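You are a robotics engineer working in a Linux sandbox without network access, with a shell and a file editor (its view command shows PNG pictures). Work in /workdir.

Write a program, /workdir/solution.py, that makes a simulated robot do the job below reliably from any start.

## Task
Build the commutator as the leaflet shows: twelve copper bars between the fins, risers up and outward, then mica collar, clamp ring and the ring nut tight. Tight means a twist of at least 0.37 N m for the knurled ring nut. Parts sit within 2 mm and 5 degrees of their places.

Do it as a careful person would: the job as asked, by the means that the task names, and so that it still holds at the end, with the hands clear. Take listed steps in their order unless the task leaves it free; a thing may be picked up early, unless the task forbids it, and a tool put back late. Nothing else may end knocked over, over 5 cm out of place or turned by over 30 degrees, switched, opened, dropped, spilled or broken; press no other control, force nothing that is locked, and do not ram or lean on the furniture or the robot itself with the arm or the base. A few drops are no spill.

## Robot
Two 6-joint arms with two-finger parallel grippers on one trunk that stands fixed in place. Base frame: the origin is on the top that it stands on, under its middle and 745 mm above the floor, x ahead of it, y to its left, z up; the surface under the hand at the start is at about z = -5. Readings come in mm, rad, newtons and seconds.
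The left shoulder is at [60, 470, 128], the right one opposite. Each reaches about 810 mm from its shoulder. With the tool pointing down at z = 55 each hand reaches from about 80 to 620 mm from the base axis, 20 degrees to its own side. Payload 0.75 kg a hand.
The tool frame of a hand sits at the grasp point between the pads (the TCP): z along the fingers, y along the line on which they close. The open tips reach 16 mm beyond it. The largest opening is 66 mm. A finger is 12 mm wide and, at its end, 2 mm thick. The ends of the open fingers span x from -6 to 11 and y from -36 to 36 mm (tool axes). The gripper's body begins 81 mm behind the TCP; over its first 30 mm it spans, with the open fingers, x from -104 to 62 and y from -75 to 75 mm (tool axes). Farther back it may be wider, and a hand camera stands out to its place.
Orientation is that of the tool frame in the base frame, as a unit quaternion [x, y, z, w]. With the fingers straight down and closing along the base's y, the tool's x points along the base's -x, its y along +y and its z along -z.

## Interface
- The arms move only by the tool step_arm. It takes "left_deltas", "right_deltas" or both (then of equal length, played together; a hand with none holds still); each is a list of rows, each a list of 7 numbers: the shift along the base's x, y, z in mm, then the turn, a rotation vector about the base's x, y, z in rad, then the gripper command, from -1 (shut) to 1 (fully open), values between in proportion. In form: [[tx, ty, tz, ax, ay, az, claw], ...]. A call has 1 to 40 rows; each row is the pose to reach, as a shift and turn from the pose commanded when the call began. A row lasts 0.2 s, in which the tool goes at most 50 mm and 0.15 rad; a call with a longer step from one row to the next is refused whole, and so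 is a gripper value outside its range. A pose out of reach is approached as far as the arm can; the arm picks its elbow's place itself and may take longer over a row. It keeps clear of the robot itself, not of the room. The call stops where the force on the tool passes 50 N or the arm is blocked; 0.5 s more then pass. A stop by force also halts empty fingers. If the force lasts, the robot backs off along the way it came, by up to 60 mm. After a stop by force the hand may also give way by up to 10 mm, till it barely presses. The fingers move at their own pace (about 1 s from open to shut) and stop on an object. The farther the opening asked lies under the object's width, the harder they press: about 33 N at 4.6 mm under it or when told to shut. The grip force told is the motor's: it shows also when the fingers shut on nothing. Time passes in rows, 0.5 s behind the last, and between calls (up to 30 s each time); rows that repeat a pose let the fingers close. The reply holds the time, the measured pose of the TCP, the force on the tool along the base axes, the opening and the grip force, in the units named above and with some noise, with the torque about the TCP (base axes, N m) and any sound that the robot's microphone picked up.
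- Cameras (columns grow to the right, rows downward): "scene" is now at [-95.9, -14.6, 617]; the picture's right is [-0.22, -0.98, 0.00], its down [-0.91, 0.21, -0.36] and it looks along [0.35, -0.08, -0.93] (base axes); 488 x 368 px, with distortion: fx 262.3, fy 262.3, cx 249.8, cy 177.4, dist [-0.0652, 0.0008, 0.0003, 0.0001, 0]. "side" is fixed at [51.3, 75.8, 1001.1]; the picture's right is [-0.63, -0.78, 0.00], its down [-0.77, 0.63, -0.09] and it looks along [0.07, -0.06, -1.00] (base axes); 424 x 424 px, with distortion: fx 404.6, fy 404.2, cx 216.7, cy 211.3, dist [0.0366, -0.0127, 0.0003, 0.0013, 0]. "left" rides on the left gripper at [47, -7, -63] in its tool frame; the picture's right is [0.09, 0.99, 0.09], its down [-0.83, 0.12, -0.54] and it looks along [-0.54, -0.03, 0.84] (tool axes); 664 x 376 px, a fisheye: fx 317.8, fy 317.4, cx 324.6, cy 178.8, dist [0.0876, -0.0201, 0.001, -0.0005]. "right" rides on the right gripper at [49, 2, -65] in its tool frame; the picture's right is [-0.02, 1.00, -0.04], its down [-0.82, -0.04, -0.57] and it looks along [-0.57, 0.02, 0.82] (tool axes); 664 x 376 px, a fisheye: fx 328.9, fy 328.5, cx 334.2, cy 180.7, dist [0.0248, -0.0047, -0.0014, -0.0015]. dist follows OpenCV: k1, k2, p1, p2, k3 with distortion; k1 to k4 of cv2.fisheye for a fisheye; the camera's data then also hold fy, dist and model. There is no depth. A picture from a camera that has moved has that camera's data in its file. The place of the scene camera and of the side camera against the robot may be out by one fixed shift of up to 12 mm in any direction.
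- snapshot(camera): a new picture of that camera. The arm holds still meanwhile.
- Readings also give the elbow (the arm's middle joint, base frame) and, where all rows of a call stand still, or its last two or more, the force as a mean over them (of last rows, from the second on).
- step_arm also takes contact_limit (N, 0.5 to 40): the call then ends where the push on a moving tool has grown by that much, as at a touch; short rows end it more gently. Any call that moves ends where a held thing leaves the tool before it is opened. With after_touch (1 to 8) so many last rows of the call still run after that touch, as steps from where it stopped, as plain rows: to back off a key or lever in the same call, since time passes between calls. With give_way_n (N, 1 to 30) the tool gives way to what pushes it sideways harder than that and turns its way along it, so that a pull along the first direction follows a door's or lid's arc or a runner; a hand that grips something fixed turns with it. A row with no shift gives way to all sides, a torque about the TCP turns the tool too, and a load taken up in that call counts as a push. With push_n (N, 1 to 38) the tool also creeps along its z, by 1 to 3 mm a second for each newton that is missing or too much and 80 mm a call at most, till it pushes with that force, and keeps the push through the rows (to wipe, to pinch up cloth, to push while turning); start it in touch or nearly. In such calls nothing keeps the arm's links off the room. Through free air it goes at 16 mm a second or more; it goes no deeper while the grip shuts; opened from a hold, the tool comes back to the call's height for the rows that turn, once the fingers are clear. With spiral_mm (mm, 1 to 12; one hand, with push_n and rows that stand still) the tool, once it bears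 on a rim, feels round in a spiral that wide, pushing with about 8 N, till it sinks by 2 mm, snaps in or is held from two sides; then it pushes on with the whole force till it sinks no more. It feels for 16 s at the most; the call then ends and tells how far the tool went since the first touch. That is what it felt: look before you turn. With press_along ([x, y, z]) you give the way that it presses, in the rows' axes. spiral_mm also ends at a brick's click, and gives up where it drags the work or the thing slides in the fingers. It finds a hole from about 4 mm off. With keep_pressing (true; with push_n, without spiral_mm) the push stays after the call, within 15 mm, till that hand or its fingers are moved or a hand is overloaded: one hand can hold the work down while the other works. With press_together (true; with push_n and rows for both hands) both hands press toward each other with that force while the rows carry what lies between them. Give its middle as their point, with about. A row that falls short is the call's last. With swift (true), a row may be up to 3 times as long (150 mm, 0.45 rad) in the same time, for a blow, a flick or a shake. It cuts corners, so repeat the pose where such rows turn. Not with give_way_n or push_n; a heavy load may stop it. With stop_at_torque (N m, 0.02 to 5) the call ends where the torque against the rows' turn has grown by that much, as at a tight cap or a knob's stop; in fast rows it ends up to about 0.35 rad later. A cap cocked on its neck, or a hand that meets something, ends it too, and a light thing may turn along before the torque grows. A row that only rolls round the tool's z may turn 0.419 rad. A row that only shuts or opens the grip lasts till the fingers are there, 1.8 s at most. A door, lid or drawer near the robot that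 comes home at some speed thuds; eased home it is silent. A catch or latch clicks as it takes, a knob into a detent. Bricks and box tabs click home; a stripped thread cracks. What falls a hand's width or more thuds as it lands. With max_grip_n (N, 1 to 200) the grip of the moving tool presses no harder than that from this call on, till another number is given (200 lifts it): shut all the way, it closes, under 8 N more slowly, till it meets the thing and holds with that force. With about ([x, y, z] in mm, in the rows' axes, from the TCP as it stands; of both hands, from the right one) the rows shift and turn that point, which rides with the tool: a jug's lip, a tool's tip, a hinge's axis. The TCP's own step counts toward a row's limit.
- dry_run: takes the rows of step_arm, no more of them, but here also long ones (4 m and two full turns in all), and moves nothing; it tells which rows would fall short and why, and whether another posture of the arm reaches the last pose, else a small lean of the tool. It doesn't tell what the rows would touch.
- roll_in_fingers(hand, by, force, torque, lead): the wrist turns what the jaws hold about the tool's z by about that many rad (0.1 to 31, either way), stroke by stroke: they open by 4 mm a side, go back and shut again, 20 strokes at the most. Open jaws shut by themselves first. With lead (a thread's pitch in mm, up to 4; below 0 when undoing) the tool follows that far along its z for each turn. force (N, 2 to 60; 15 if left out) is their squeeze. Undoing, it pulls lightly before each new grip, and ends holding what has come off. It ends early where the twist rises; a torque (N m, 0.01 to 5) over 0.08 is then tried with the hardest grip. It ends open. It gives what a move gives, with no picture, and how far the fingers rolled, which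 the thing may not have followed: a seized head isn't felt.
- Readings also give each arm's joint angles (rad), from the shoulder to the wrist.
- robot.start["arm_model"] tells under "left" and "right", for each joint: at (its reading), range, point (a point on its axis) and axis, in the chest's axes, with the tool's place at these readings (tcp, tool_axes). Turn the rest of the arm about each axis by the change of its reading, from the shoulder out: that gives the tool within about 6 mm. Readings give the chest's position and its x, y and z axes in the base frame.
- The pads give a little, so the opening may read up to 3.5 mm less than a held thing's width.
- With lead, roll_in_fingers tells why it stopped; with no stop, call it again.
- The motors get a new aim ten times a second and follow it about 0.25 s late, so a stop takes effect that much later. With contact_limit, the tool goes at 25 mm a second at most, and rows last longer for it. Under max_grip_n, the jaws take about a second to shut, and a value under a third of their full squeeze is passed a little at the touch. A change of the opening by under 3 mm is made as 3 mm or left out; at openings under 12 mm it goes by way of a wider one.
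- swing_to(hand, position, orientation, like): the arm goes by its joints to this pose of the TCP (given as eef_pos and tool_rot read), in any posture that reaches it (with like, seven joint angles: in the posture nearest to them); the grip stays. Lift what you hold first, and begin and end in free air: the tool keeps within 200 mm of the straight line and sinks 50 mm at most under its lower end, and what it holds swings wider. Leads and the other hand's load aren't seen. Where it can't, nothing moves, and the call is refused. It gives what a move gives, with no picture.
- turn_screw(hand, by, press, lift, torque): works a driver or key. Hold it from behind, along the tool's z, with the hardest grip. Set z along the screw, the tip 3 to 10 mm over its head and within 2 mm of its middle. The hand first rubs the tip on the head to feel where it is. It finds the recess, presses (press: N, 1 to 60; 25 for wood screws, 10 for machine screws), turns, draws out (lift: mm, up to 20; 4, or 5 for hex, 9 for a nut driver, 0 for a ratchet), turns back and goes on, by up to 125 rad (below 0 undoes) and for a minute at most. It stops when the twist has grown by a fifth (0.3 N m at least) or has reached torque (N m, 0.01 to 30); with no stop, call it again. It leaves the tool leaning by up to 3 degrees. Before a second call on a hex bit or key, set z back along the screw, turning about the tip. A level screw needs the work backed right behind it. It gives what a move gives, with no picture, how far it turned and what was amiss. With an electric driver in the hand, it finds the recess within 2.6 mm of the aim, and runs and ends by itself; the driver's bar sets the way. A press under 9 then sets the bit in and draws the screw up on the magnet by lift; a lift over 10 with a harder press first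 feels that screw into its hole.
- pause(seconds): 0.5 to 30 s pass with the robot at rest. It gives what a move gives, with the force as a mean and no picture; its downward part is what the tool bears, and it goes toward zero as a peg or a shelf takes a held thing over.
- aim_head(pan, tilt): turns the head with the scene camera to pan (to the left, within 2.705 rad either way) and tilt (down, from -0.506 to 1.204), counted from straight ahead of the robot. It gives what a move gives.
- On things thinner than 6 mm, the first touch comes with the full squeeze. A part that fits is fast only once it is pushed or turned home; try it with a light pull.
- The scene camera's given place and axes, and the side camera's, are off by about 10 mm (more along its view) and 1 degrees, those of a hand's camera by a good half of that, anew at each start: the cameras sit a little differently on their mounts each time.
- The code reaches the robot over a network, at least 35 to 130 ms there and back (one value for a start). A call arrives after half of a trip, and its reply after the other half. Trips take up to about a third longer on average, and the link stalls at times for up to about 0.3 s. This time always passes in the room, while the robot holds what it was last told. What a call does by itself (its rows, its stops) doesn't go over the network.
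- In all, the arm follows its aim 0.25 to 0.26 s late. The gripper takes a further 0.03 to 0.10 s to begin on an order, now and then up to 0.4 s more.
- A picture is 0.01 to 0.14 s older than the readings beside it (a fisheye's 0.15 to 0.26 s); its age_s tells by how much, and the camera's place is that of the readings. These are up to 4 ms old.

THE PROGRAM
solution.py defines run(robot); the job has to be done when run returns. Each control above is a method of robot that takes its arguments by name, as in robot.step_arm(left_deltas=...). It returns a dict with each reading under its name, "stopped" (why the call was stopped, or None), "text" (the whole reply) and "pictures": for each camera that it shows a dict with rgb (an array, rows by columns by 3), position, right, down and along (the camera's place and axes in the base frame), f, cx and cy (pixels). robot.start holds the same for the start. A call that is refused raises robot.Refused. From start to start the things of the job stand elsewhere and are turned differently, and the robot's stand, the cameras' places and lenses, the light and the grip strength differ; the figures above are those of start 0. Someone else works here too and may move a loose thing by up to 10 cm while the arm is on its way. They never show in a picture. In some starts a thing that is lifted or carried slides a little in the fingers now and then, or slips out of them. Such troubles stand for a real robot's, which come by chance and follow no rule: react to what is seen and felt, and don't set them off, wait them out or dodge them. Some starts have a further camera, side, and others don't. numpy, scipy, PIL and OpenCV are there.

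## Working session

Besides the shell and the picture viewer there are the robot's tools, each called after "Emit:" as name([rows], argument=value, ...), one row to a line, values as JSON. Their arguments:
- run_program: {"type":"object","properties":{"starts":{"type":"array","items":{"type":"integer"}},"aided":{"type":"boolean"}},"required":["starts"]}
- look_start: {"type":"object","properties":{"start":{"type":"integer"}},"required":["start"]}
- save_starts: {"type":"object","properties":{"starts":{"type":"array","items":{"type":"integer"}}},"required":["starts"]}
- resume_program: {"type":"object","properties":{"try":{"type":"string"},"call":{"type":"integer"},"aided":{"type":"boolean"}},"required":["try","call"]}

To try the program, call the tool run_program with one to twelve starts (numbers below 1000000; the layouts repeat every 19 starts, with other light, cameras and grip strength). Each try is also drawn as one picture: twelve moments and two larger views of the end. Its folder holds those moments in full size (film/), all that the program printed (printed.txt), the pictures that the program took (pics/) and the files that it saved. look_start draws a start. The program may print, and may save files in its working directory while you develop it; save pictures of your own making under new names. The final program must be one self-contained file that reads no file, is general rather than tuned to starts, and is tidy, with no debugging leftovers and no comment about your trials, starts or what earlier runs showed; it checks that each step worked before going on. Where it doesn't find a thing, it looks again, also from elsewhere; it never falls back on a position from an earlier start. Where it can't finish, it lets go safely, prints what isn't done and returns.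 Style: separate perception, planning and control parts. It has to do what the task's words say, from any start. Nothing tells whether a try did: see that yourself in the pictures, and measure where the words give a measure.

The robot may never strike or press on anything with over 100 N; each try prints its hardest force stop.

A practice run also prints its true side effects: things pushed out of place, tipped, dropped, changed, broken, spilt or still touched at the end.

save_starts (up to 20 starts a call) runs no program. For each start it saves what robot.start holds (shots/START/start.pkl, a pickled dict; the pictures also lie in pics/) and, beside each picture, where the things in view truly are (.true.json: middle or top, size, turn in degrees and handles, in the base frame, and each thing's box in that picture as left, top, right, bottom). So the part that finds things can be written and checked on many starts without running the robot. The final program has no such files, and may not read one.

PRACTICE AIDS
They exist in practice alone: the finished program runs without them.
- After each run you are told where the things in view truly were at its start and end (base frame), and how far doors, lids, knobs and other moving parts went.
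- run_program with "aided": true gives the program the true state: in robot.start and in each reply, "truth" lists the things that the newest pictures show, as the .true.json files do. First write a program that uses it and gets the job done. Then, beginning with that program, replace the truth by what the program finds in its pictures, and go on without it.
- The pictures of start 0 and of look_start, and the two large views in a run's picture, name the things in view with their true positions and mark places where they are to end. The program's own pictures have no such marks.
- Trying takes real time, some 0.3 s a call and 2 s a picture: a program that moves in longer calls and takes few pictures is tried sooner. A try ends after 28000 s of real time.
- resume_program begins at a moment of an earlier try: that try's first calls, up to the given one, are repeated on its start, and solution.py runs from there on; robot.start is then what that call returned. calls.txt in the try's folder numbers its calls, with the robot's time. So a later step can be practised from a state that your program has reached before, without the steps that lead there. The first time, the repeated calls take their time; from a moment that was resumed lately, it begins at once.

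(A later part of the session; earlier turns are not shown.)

```bash
cd /workdir; cut -c1-300 runs/003_start0/printed.txt | head -20; cat > dev/mont.py <<'E'
import cv2, numpy as np, sys
# usage: mont.py out cols scale files...
out,cols,sc=sys.argv[1],int(sys.argv[2]),float(sys.argv[3])
ims=[]
for f in sys.argv[4:]:
    im=cv2.imread(f)
    if im.shape[1]==664: im=im[::-1,::-1]
    im=cv2.resize(im,None,fx=sc,fy=sc,interpolation=cv2.INTER_CUBIC)
    cv2.putText(im,f.split('/')[-1][:-4],(5,20),0,0.6,(0,255,255),1)
    ims.append(im)
while len(ims)%cols: ims.append(np.zeros_like(ims[0]))
cv2.imwrite(out,np.vstack([np.hstack(ims[i:i+cols]) for i in range(0,len(ims),cols)]))
E
ls runs/003_start0/pics/*.png; python3 dev/mont.py tmp/a.png 1 2 $(ls runs/003_start0/pics/*.png | sed -n 5,6p);  python3 dev/mont.py tmp/b.png 3 1 $(ls runs/003_start0/pics/*.png | sed -n 7,30p)
```

```text
right hand would fall short: row 4, 5, 6, 7, 8, 9 (row 4: the arm is stretched; short by 11.0 mm and 0.0 rad; no clear posture reaches the last pose from here; it does with the tool turned by [0.367, -0.367, 0.0] rad about the base axes)
l go [380. 180. 230.] err [-2.8  2.2 -1.4] rot [ 0.6  0.4 -0.5] F [-4.6  6.8 -2.5] gap 66.1 dq [ 0.08 -0.34  0.75  0.04  0.12 -0.62] t 1.7 []
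{'stopped': None, 'text': 'taken', 'taken': ''} ['left']
l go [400.  40. 230.] err [ 7.  33.  -3.6] rot [ 1.1 -0.2  1.7] F [-6.9 20.5 -6. ] gap 66.1 dq [-2.24 -6.8  12.65 -0.59 -4.72  1.77] t 3.4 ['left hand out of reach, approached as far as the arm can: row 5 (row 5: the arm would meet the other arm; short by 21.0 mm and 0.0 rad)']
l go [272. 192. 150.] err [-2.3 19.7 -1.1] rot [ 0.6 -0.2  0.2] F [ 3.9 -5.2  1.5] gap 66.1 dq [-1.42 -2.8   3.58 -0.56 -0.44 -1.09] t 5.7 []
l go [272. 192.  60.] err [-4.  21.2  4.6] rot [-0.2 -0.6  0.1] F [ 0.1 -1.6  2.8] gap 66.1 dq [-1.42 -3.95  4.23 -0.33 -0.86 -1.19] t 6.8 []
l go [250. 192.  40.] err [-3.3 23.  -1. ] rot [ 0.4  0.1 -0.2] F [ 4.4 -5.7 -2. ] gap 66.1 dq [-1.32 -3.21  4.44 -0.3  -1.09 -1.03] t 8.1 []
l go [272. 192. 200.] err [-4.7 23.4 -1.4] rot [ 0.2 -0.3  0. ] F [-6.1  5.1 -2.6] gap 66.1 dq [-1.54 -4.03  4.82 -0.44 -0.9  -1.5 ] t 9.9 []
l go [250. 400. 250.] err [-2.3 19.6  3.2] rot [-0.3 -0.3  0.1] F [ 5.3 -2.2  3.6] gap 66.1 dq [-5.49 -1.82  0.59  0.27  0.76 -5.39] t 12.1 []
r go [250. -20. 200.] err [ 0.   0.1 -5. ] rot [-0.9  0.1  0.5] F [ 6.1 13.   4. ] gap 66.1 dq [ 0.11  0.69 -0.15 -0.21  0.32 -0.46] t 13.5 []
r go [190.   0. 150.] err [-0.5 -1.4 -3.1] rot [-0.7 -0.2  0.5] F [ 4.1 10.7  2.2] gap 66.1 dq [ 0.19  0.23  0.25 -0.44  0.1  -0.15] t 14.8 []
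r go [200.   0. 120.] err [-3.2 -1.5  6.7] rot [ 0.5 -0.6  0.1] F [-1.2  1.7  2.8] gap 66.1 dq [ 0.51 -1.1   0.56 -0.44  0.09  0.46] t 15.8 []
r go [240.   0. 130.] err [-1.1 -3.9  0.4] rot [-0.8 -0.7 -0.7] F [ -7.3 -13.   -2.5] gap 66.1 dq [ 0.14 -1.34  2.19 -0.78 -0.86  0.46] t 17.4 []
r go [240. -70. 130.] err [ 1.2 -2.4 -2.9] rot [-0.8  2.1 -0.9] F [4.2 9.4 0.2] gap 66.1 dq [-0.96  0.89 -0.77  1.63  1.59 -0.28] t 20.5 []
r go [240. -70.  75.] err [ 0.7 -3.5  7.4] rot [ 0.4  1.4 -0.6] F [1.2 1.3 2.2] gap 66.1 dq [-0.96 -0.81 -0.2   1.51  1.28 -0.97] t 21.5 []
r go [240. -70. 130.] err [-0.7 -6.3 -7.3] rot [-1.3  2.3 -0.3] F [ 0.5  0.2 -4. ] gap 66.1 dq [-0.96  0.54  0.54  1.51  0.96 -0.97] t 22.5 []
r go [ 200. -210.  110.] err [-1.7 -0.7  3.7] rot [ 0.1 -0.4  0.3] F [ 4.7  6.  -1.2] gap 66.1 dq [ 0.34 -0.74  0.01 -0.2   0.4   0.23] t 25.6 []
r go [ 170. -213.   80.] err [-1.5 -2.3  6.8] rot [ 0.2 -0.1  0.2] F [ 2.6  6.2 -0.7] gap 66.1 dq [ 0.12 -1.33 -0.03 -0.04  1.14 -0.03] t 27.3 []
r go [ 200. -230.   80.] err [-3.9 -3.7  6.2] rot [ 0.1  1.4 -0.1] F [-2.2 -1.9  0.5] gap 66.1 dq [-0.65 -1.15 -0.13  1.41  1.95 -1.13] t 30.3 []
r go [ 235. -213.   80.] err [-5.7 -4.4  4.6] rot [-1.7  1.7 -0.4] F [-4.2 -5.4 -1.1] gap 66.1 dq [ 0.19 -0.28 -0.71  0.57  3.32  0.21] t 32.8 []
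runs/003_start0/pics/000_left.png
runs/003_start0/pics/000_right.png
runs/003_start0/pics/000_scene.png
runs/003_start0/pics/000_side.png
runs/003_start0/pics/003_left.png
runs/003_start0/pics/005_left.png
runs/003_start0/pics/009_left.png
runs/003_start0/pics/011_left.png
runs/003_start0/pics/016_right.png
runs/003_start0/pics/018_right.png
runs/003_start0/pics/020_right.png
runs/003_start0/pics/023_right.png
runs/003_start0/pics/026_right.png
runs/003_start0/pics/030_right.png
runs/003_start0/pics/032_right.png
runs/003_start0/pics/035_right.png
runs/003_start0/pics/037_right.png
runs/003_start0/pics/042_right.png
runs/003_start0/pics/047_right.png
```

View /workdir/tmp/a.png

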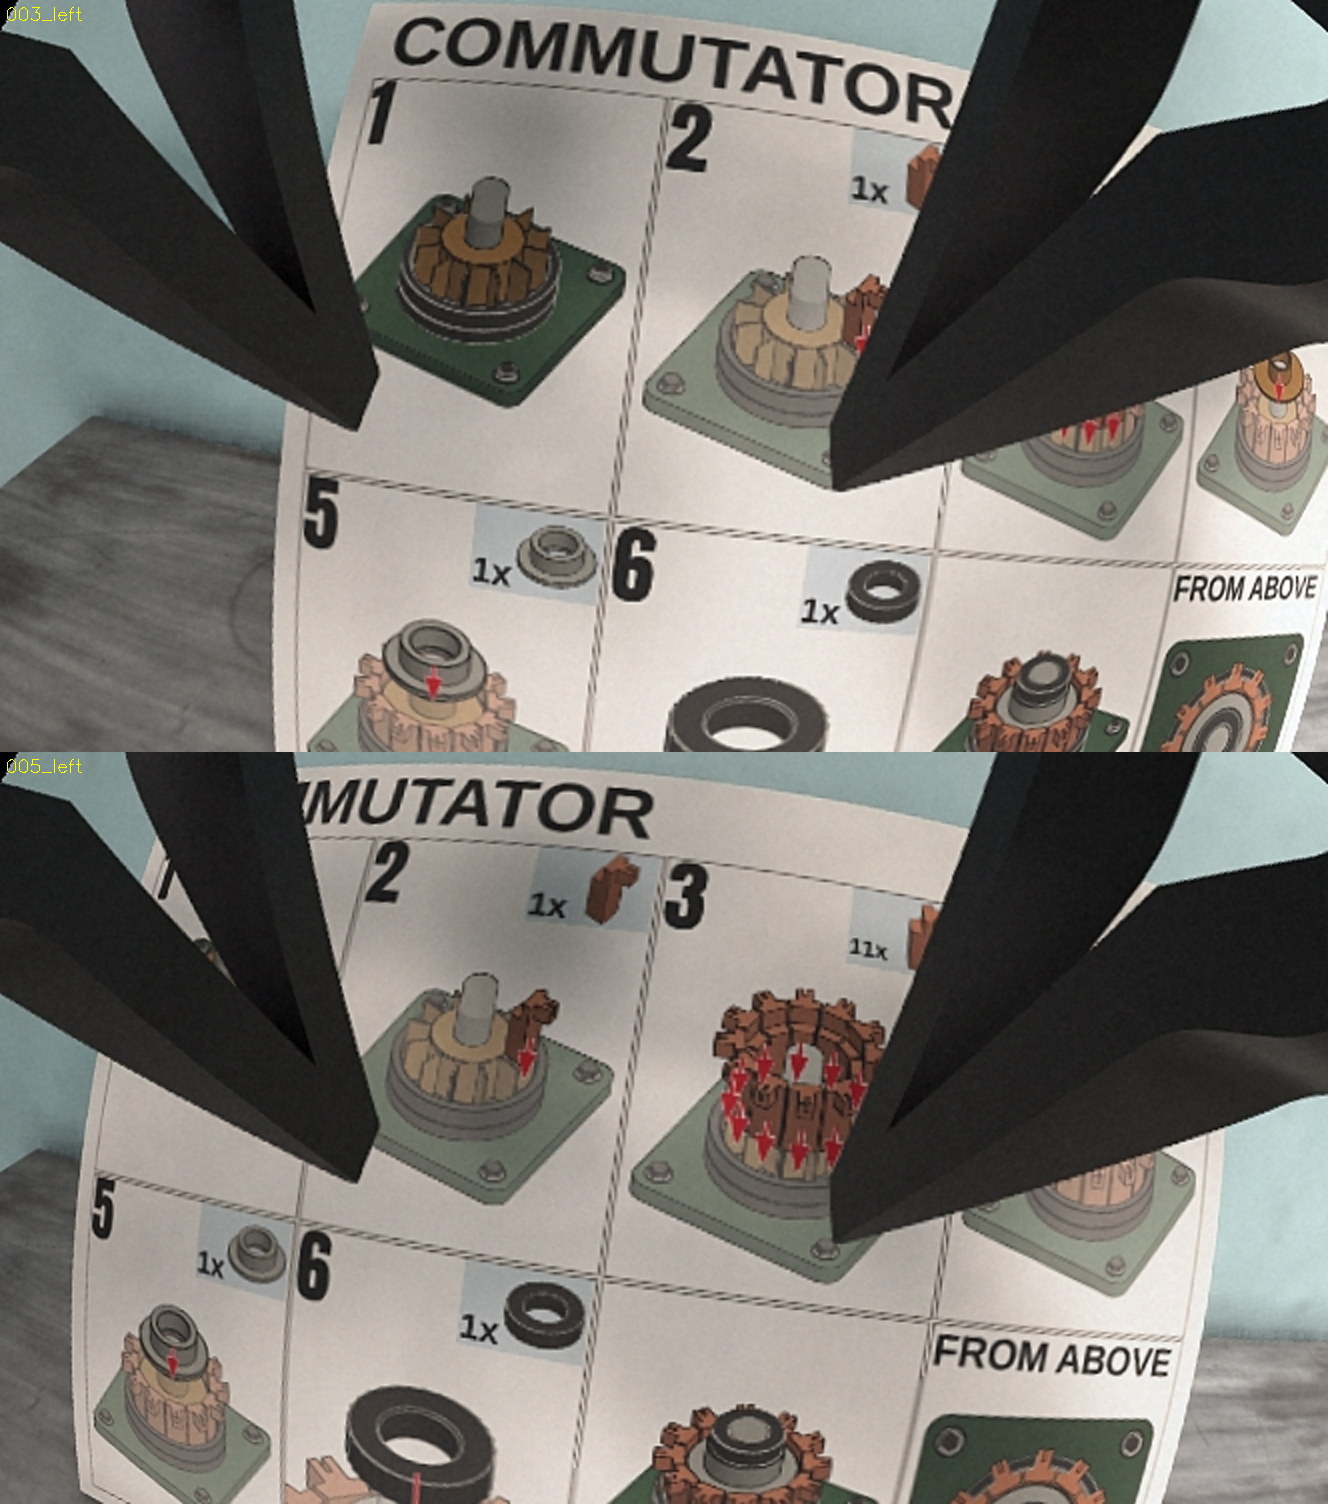

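View /workdir/tmp/b.png

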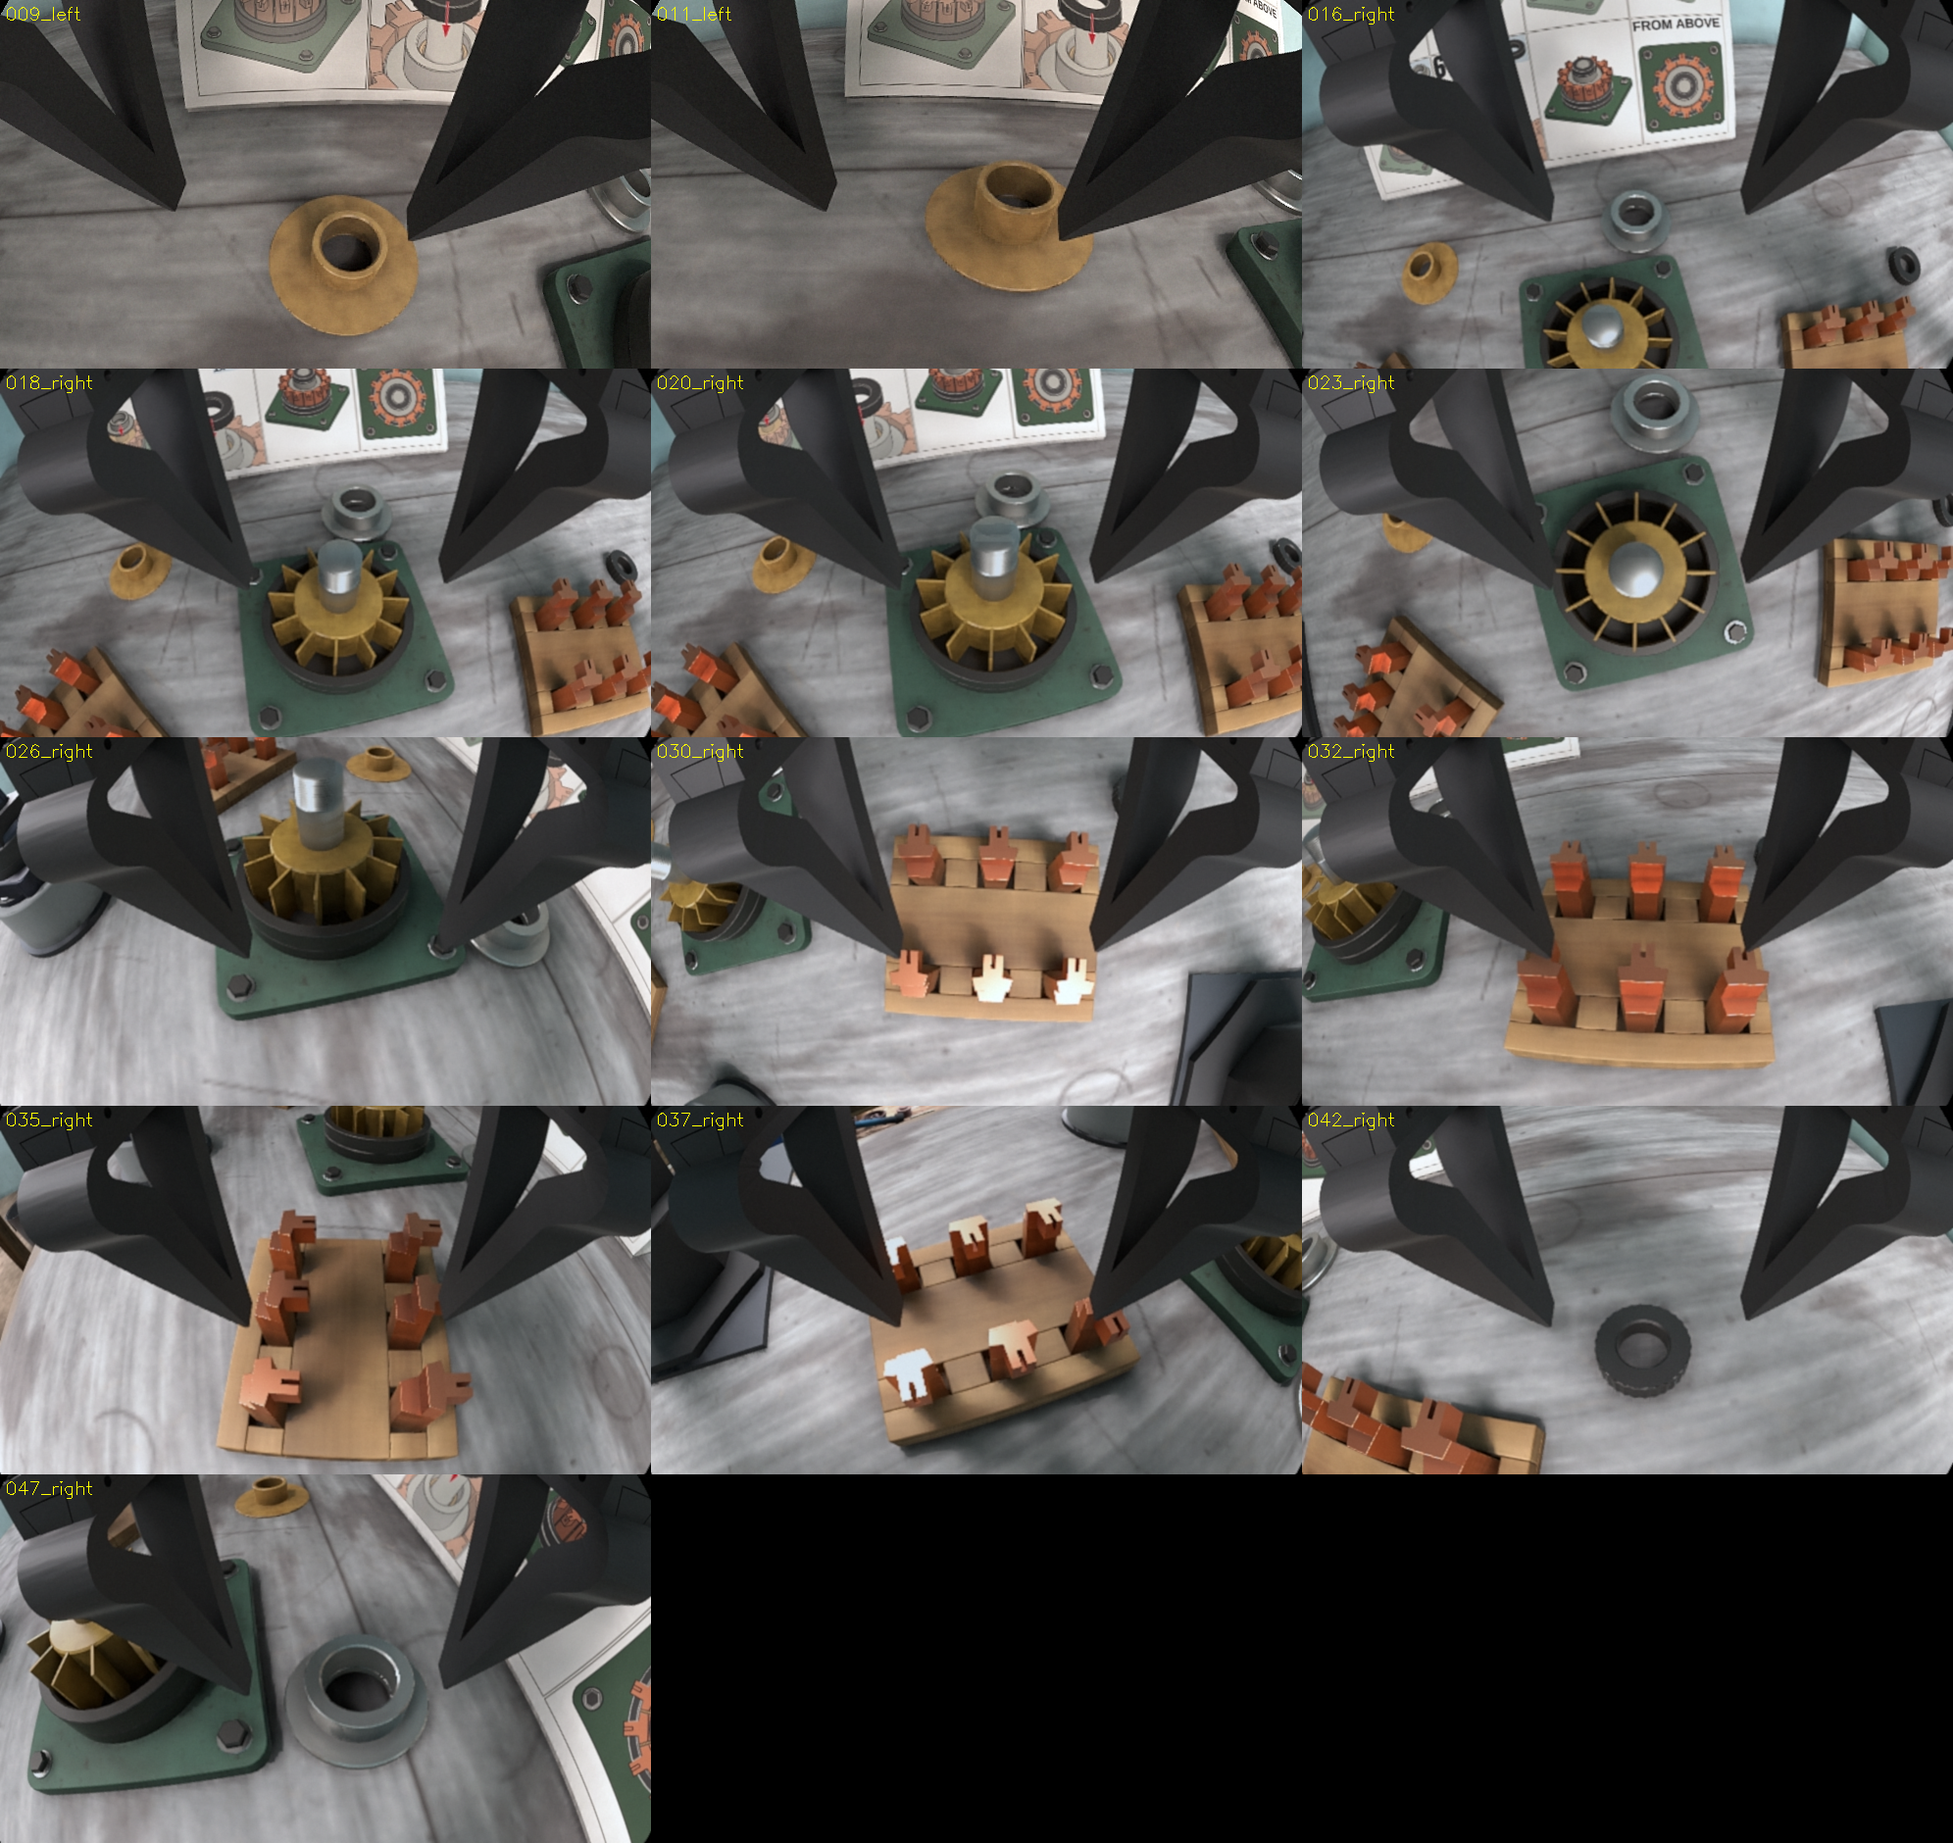

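```bash
cd /workdir; cat > dev/crop.py <<'E'
import cv2, numpy as np, sys
# crop.py out cols scale w h  file:x:y ...   (x,y = centre in the 180-degree-rotated picture)
out,cols,sc,w,h=sys.argv[1],int(sys.argv[2]),float(sys.argv[3]),int(sys.argv[4]),int(sys.argv[5])
ims=[]
for a in sys.argv[6:]:
    f,x,y=a.split(':'); x=int(x);y=int(y)
    im=cv2.imread(f)
    if im.shape[1]==664: im=im[::-1,::-1]
    im=cv2.copyMakeBorder(np.ascontiguousarray(im),400,400,400,400,cv2.BORDER_CONSTANT)
    im=im[400+y-h//2:400+y+h//2,400+x-w//2:400+x+w//2]
    im=((im/255.)**0.7*255).astype(np.uint8)
    ims.append(cv2.resize(im,None,fx=sc,fy=sc,interpolation=cv2.INTER_CUBIC))
while len(ims)%cols: ims.append(np.zeros_like(ims[0]))
cv2.imwrite(out,np.vstack([np.hstack(ims[i:i+cols]) for i in range(0,len(ims),cols)]))
E
P=runs/003_start0/pics; python3 dev/crop.py tmp/a.png 3 2.5 240 230 $P/026_right.png:330:125 $P/020_right.png:350:250 $P/023_right.png:340:205 $P/032_right.png:400:210 $P/035_right.png:365:230 $P/037_right.png:380:210
```

```text
(no output)
```

View /workdir/tmp/a.png

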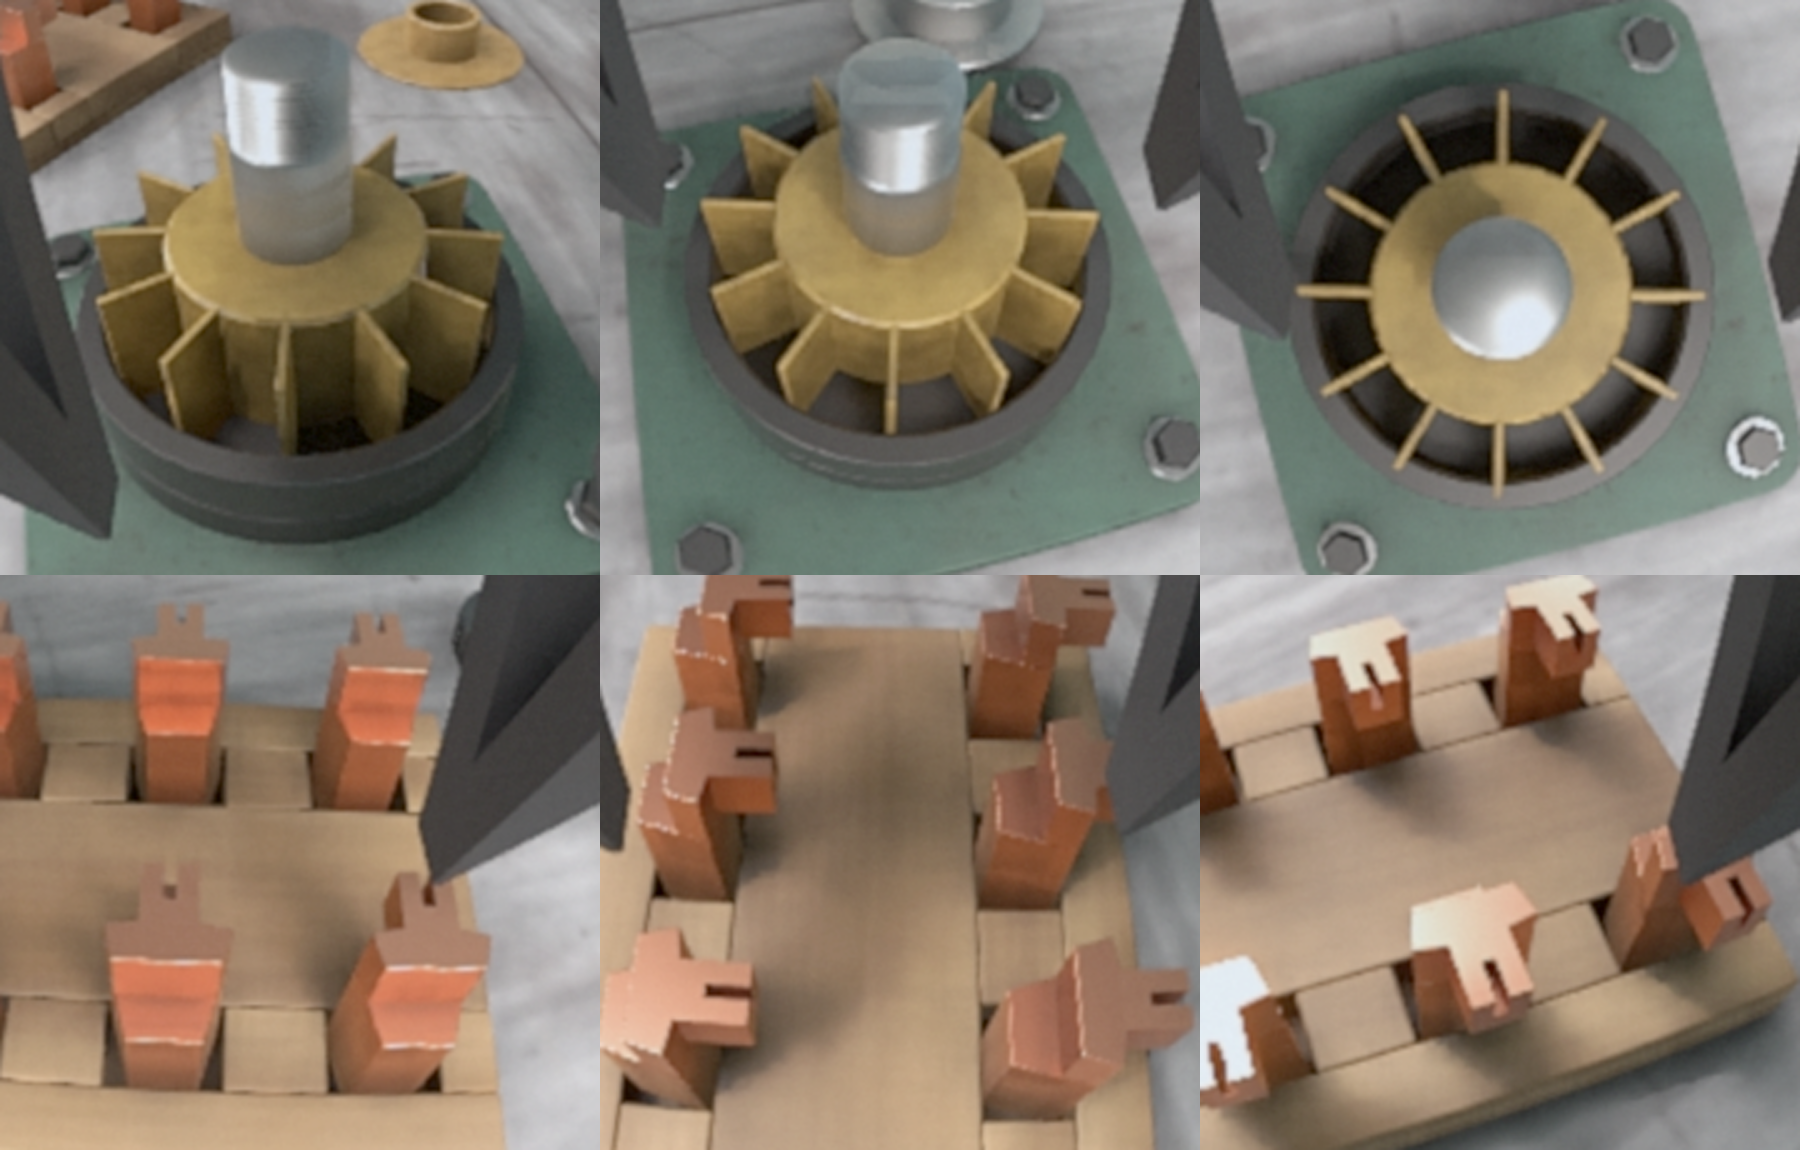

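Emit:
save_starts(starts=[19,20,21,22,23,24,25,26,27,28,29,30,31,32,33,34,35,36,37,38])

```text
shots/19: start.pkl, pics/000_scene.true.json, pics/000_right.true.json, pics/000_left.true.json, pics/000_side.true.json
shots/20: start.pkl, pics/000_scene.true.json, pics/000_right.true.json, pics/000_left.true.json, pics/000_side.true.json
shots/21: start.pkl, pics/000_scene.true.json, pics/000_right.true.json, pics/000_left.true.json, pics/000_side.true.json
shots/22: start.pkl, pics/000_scene.true.json, pics/000_right.true.json, pics/000_left.true.json, pics/000_side.true.json
shots/23: start.pkl, pics/000_scene.true.json, pics/000_right.true.json, pics/000_left.true.json, pics/000_side.true.json
shots/24: start.pkl, pics/000_scene.true.json, pics/000_right.true.json, pics/000_left.true.json, pics/000_side.true.json
shots/25: start.pkl, pics/000_scene.true.json, pics/000_right.true.json, pics/000_left.true.json, pics/000_side.true.json
shots/26: start.pkl, pics/000_scene.true.json, pics/000_right.true.json, pics/000_left.true.json, pics/000_side.true.json
shots/27: start.pkl, pics/000_scene.true.json, pics/000_right.true.json, pics/000_left.true.json, pics/000_side.true.json
shots/28: start.pkl, pics/000_scene.true.json, pics/000_right.true.json, pics/000_left.true.json, pics/000_side.true.json
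shots/29: start.pkl, pics/000_scene.true.json, pics/000_right.true.json, pics/000_left.true.json, pics/000_side.true.json
shots/30: start.pkl, pics/000_scene.true.json, pics/000_right.true.json, pics/000_left.true.json, pics/000_side.true.json
shots/31: start.pkl, pics/000_scene.true.json, pics/000_right.true.json, pics/000_left.true.json, pics/000_side.true.json
shots/32: start.pkl, pics/000_scene.true.json, pics/000_right.true.json, pics/000_left.true.json, pics/000_side.true.json
shots/33: start.pkl, pics/000_scene.true.json, pics/000_right.true.json, pics/000_left.true.json, pics/000_side.true.json
shots/34: start.pkl, pics/000_scene.true.json, pics/000_right.true.json, pics/000_left.true.json, pics/000_side.true.json
shots/35: start.pkl, pics/000_scene.true.json, pics/000_right.true.json, pics/000_left.true.json, pics/000_side.true.json
shots/36: start.pkl, pics/000_scene.true.json, pics/000_right.true.json, pics/000_left.true.json, pics/000_side.true.json
shots/37: start.pkl, pics/000_scene.true.json, pics/000_right.true.json, pics/000_left.true.json, pics/000_side.true.json
shots/38: start.pkl, pics/000_scene.true.json, pics/000_right.true.json, pics/000_left.true.json, pics/000_side.true.json
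```

```bash
cd /workdir; cat > tmp/v.py <<'E'
import json,pickle,numpy as np,cv2
from scipy.spatial.transform import Rotation as Rot
np.set_printoptions(suppress=True,linewidth=200)
for s in (0,19,38,1,20,2,21,13,32):
    t=json.load(open(f'shots/{s}/pics/000_scene.true.json'))['things']
    print(s,[ (th['name'][:4],[int(c) for c in th['centre']],int(th['yaw'])) for th in t if not th['name'].startswith('cop')],t[0]['centre'],t[0]['size'],[int(th['yaw']) for th in t if th['name'].startswith('cop')])
A=[]
for s in range(39):
    d=pickle.load(open(f'shots/{s}/start.pkl','rb'))
    row=[]
    for h in('left','right'):
        p=d['pictures'][h]; R=Rot.from_quat(d[h+'_tool_rot']).as_matrix()
        c=R.T@(p['position']-d[h+'_eef_pos']); al=R.T@p['along']; ri=R.T@p['right']
        row.append(np.r_[c,np.degrees([np.arctan2(-al[0],al[2]),al[1],ri[0]]),p['f'],p['cx'],p['cy'],p['rgb'].shape[:2]])
    A.append(row)
    if 'side' not in d['pictures']: print(s,'no side')
A=np.array(A)
for h in (0,1): print(A[:,h].min(0).round(1),'\n',A[:,h].max(0).round(1))
ims=[]
for s in range(0,24):
    ims.append(cv2.resize(cv2.imread(f'shots/{s}/pics/000_right.png')[::-1,::-1],None,fx=.6,fy=.6,interpolation=cv2.INTER_AREA))
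cv2.imwrite('tmp/a.png',np.vstack([np.hstack(ims[i:i+4]) for i in range(0,24,4)]))
sh=[]
for s in range(39):
    for h in('left','right'):
        g=cv2.imread(f'shots/{s}/pics/000_{h}.png',0).astype(np.float32)
        a=np.hypot(*np.gradient(cv2.GaussianBlur(g,(0,0),0.5))); b=np.hypot(*np.gradient(cv2.GaussianBlur(g,(0,0),2)))
        m=b>np.percentile(b,99.3)
        sh.append((round(float(np.percentile(a[m]/b[m],90)),2),s,h))
print(sorted(sh)[::-1][:12],sorted(sh)[:8])
E
python3 tmp/v.py
```

```text
0 [('mica', [278, 192, 4], -59), ('stee', [351, -14, 6], -88), ('knur', [295, -321, 1], 23), ('leaf', [515, 111, 136], -75)] [51.0, 187.0, 24.0] [26.0, 21.0, 47.0] [44, 56, 56, 56, 59, 66, -1, -1, -1, -1, -1, -1]
19 [('mica', [278, 192, 4], -59), ('stee', [351, -14, 6], -88), ('knur', [295, -321, 1], 23), ('leaf', [515, 111, 136], -75)] [51.0, 187.0, 24.0] [26.0, 21.0, 47.0] [45, 56, 56, 56, 59, 66, -1, -1, -1, -1, -1, -1]
38 [('mica', [278, 192, 4], -59), ('stee', [351, -14, 6], -88), ('knur', [295, -321, 1], 23), ('leaf', [515, 111, 136], -75)] [51.0, 187.0, 24.0] [26.0, 21.0, 47.0] [46, 56, 56, 56, 59, 66, -1, -1, -1, -1, -1, -1]
1 [('mica', [307, 101, 1], -89), ('stee', [311, -186, 3], -110), ('knur', [402, -323, -3], -82), ('leaf', [518, -31, 132], -87)] [115.0, 215.0, 21.0] [27.0, 21.0, 49.0] [14, 14, 2, 14, 18, 3, -7, -12, -19, -19, -19, -28]
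20 [('mica', [307, 101, 1], -89), ('stee', [311, -186, 3], -110), ('knur', [402, -323, -3], -82), ('leaf', [518, -31, 132], -87)] [115.0, 215.0, 21.0] [27.0, 21.0, 49.0] [14, 14, 2, 14, 18, 3, -7, -12, -19, -19, -19, -28]
2 [('mica', [383, 86, 7], -117), ('stee', [326, -191, 9], -85), ('knur', [262, -315, 4], -88), ('pock', [245, 163, 6], -66)] [200.0, 192.0, 28.0] [27.0, 21.0, 49.0] [24, 24, 24, 24, 24, 24, -5, 1, 1, 1, 1, 1]
21 [('mica', [383, 86, 7], -117), ('stee', [326, -191, 9], -85), ('knur', [262, -315, 4], -88), ('pock', [245, 163, 6], -66)] [200.0, 192.0, 28.0] [27.0, 21.0, 49.0] [24, 24, 24, 24, 24, 24, -5, 1, 1, 1, 1, 1]
13 [('mica', [242, 239, 3], -133), ('stee', [370, -130, 5], -81), ('knur', [217, -334, 0], -93), ('pock', [221, -195, 2], -98)] [-3.0, 201.0, 23.0] [26.0, 20.0, 47.0] [19, 28, 6, 19, 30, 19, -8, -8, -8, -8, -8, -8]
32 [('mica', [242, 239, 3], -133), ('stee', [370, -130, 5], -81), ('knur', [218, -334, 0], -93), ('pock', [221, -195, 2], -98)] [-3.0, 201.0, 23.0] [26.0, 20.0, 47.0] [19, 28, 6, 19, 30, 19, -8, -8, -8, -8, -8, -8]
[ 44.2 -10.6 -68.3  30.3  -1.9  -3.5 308.6 312.1 176.7 376.  664. ] 
 [ 56.4   2.1 -62.   40.1   5.9   7.9 361.1 351.9 199.3 376.  664. ]
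[ 43.5  -3.1 -68.7  30.6  -5.6  -8.4 303.9 314.1 179.1 376.  664. ] 
 [ 55.9  10.3 -62.3  39.8   2.1   2.  365.5 347.5 197.9 376.  664. ]
[(2.81, 6, 'left'), (2.73, 9, 'right'), (2.7, 1, 'right'), (2.68, 6, 'right'), (2.68, 0, 'left'), (2.66, 29, 'left'), (2.65, 38, 'left'), (2.64, 35, 'right'), (2.63, 36, 'left'), (2.61, 17, 'left'), (2.6, 18, 'right'), (2.59, 36, 'right')] [(1.8, 26, 'left'), (1.85, 28, 'left'), (1.88, 12, 'right'), (1.89, 25, 'right'), (1.9, 9, 'left'), (1.9, 14, 'left'), (1.91, 22, 'right'), (1.92, 11, 'left')]
```

View /workdir/tmp/a.png

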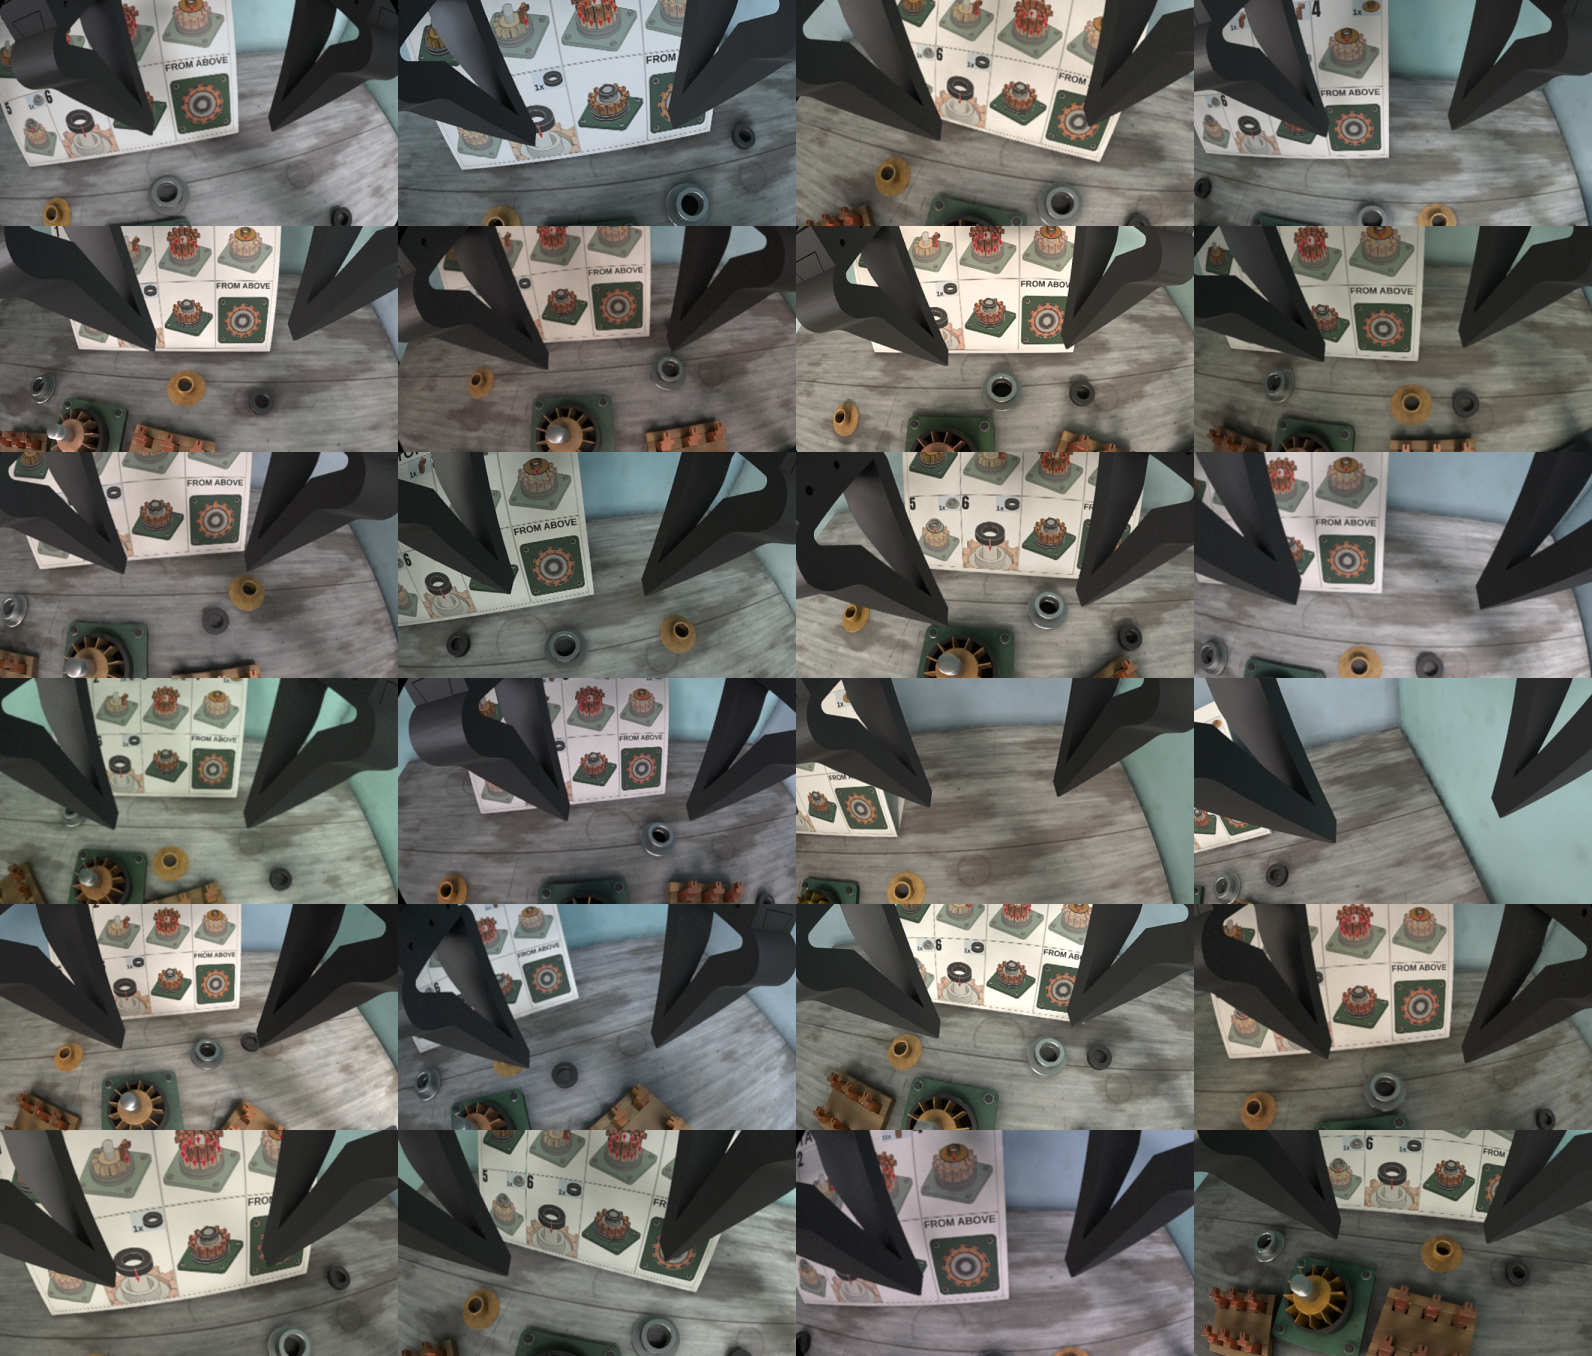

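```bash
cd /workdir; cat > tmp/hub0.py <<'E'
import json,pickle,numpy as np,cv2
np.set_printoptions(suppress=True,linewidth=200)
px={0:(220,155),1:(244,177),2:(216,223),3:(239,219),4:(249,191),5:(219,215),6:(238,182),7:(239,197),8:(220,174),9:(202,199),10:(244,168),11:(228,173),12:(268,173),13:(219,176),14:(247,170),15:(215,186),16:(253,183),17:(247,154),18:(188,152)}
for s,uv in px.items():
    p=pickle.load(open(f'shots/{s}/start.pkl','rb'))['pictures']['scene']
    K=np.array([[p['f'],0,p['cx']],[0,p['fy'],p['cy']],[0,0,1]])
    def bp(uv,z):
        n=cv2.undistortPoints(np.array([[uv]],float),K,p['dist'])[0,0]
        d=p['along']+n[0]*p['right']+n[1]*p['down']; return p['position']+d*(z-p['position'][2])/d[2]
    t=json.load(open(f'shots/{s}/pics/000_scene.true.json'))['things']
    e=np.mean([np.array(b['centre'])-bp(((b['box'][0]+b['box'][2])/2,(b['box'][1]+b['box'][3])/2),b['centre'][2]) for b in t[:12]],0)
    h=bp(uv,5)+e
    print(s,h[:2].round(),e.round(1),'distL',np.hypot(h[0]-60,h[1]-470).round(),'distR',np.hypot(h[0]-60,h[1]+470).round(),'min bar-mast',min(np.hypot(*b['centre'][:2]) for b in t[:12]).round(), [(np.hypot(b['centre'][0]-60,470-abs(b['centre'][1]))).round() for b in t[12:15]])
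E
python3 tmp/hub0.py | sed 's/np.float64//g'
```

```text
0 [218.   1.] [ 3.9  6.6 -0. ] distL 495.0 distR 497.0 min bar-mast 184.0 [(353.0), (541.0), (278.0)]
1 [231. -35.] [-34.3  -1.1   0. ] distL 533.0 distR 468.0 min bar-mast 188.0 [(444.0), (379.0), (372.0)]
2 [256. -51.] [-6.2 10.   0. ] distL 557.0 distR 463.0 min bar-mast 203.0 [(502.0), (385.0), (255.0)]
3 [198.  19.] [11.3 -2.7  0. ] distL 471.0 distR 509.0 min bar-mast 175.0 [(290.0), (390.0), (352.0)]
4 [305. -48.] [-10.4  19.1  -0. ] distL 573.0 distR 488.0 min bar-mast 228.0 [(433.0), (509.0), (342.0)]
5 [290. -53.] [ 0.1 14.3  0. ] distL 571.0 distR 477.0 min bar-mast 182.0 [(480.0), (397.0), (467.0)]
6 [262. -43.] [-4.6 15.  -0. ] distL 551.0 distR 473.0 min bar-mast 187.0 [(413.0), (453.0), (338.0)]
7 [223.  -6.] [-3.6 -5.  -0. ] distL 503.0 distR 492.0 min bar-mast 217.0 [(372.0), (527.0), (296.0)]
8 [243.  10.] [24.7 16.1  0. ] distL 495.0 distR 514.0 min bar-mast 223.0 [(413.0), (355.0), (408.0)]
9 [190.  61.] [-6.   1.4  0. ] distL 429.0 distR 547.0 min bar-mast 174.0 [(380.0), (515.0), (438.0)]
10 [318. -64.] [ 7.4 -1.2  0. ] distL 593.0 distR 481.0 min bar-mast 159.0 [(470.0), (448.0), (312.0)]
11 [196. -27.] [-8.8  1.5 -0. ] distL 515.0 distR 463.0 min bar-mast 116.0 [(395.0), (394.0), (311.0)]
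12 [278. -78.] [-13.7  -7.7   0. ] distL 590.0 distR 449.0 min bar-mast 211.0 [(388.0), (587.0), (230.0)]
13 [214.  -5.] [-7.2 -8.2  0. ] distL 500.0 distR 490.0 min bar-mast 123.0 [(294.0), (460.0), (208.0)]
14 [237. -60.] [ 7.7  7.7 -0. ] distL 559.0 distR 446.0 min bar-mast 97.0 [(360.0), (375.0), (214.0)]
15 [260.  52.] [-0.2  0.2  0. ] distL 463.0 distR 559.0 min bar-mast 277.0 [(359.0), (478.0), (407.0)]
16 [265. -26.] [-4.4 -1.4  0. ] distL 537.0 distR 489.0 min bar-mast 226.0 [(462.0), (465.0), (425.0)]
17 [299.   2.] [ 5.6  2.4 -0. ] distL 526.0 distR 529.0 min bar-mast 189.0 [(590.0), (462.0), (485.0)]
18 [276.  13.] [-17.5  -2.   -0. ] distL 506.0 distR 529.0 min bar-mast 241.0 [(505.0), (466.0), (398.0)]
```

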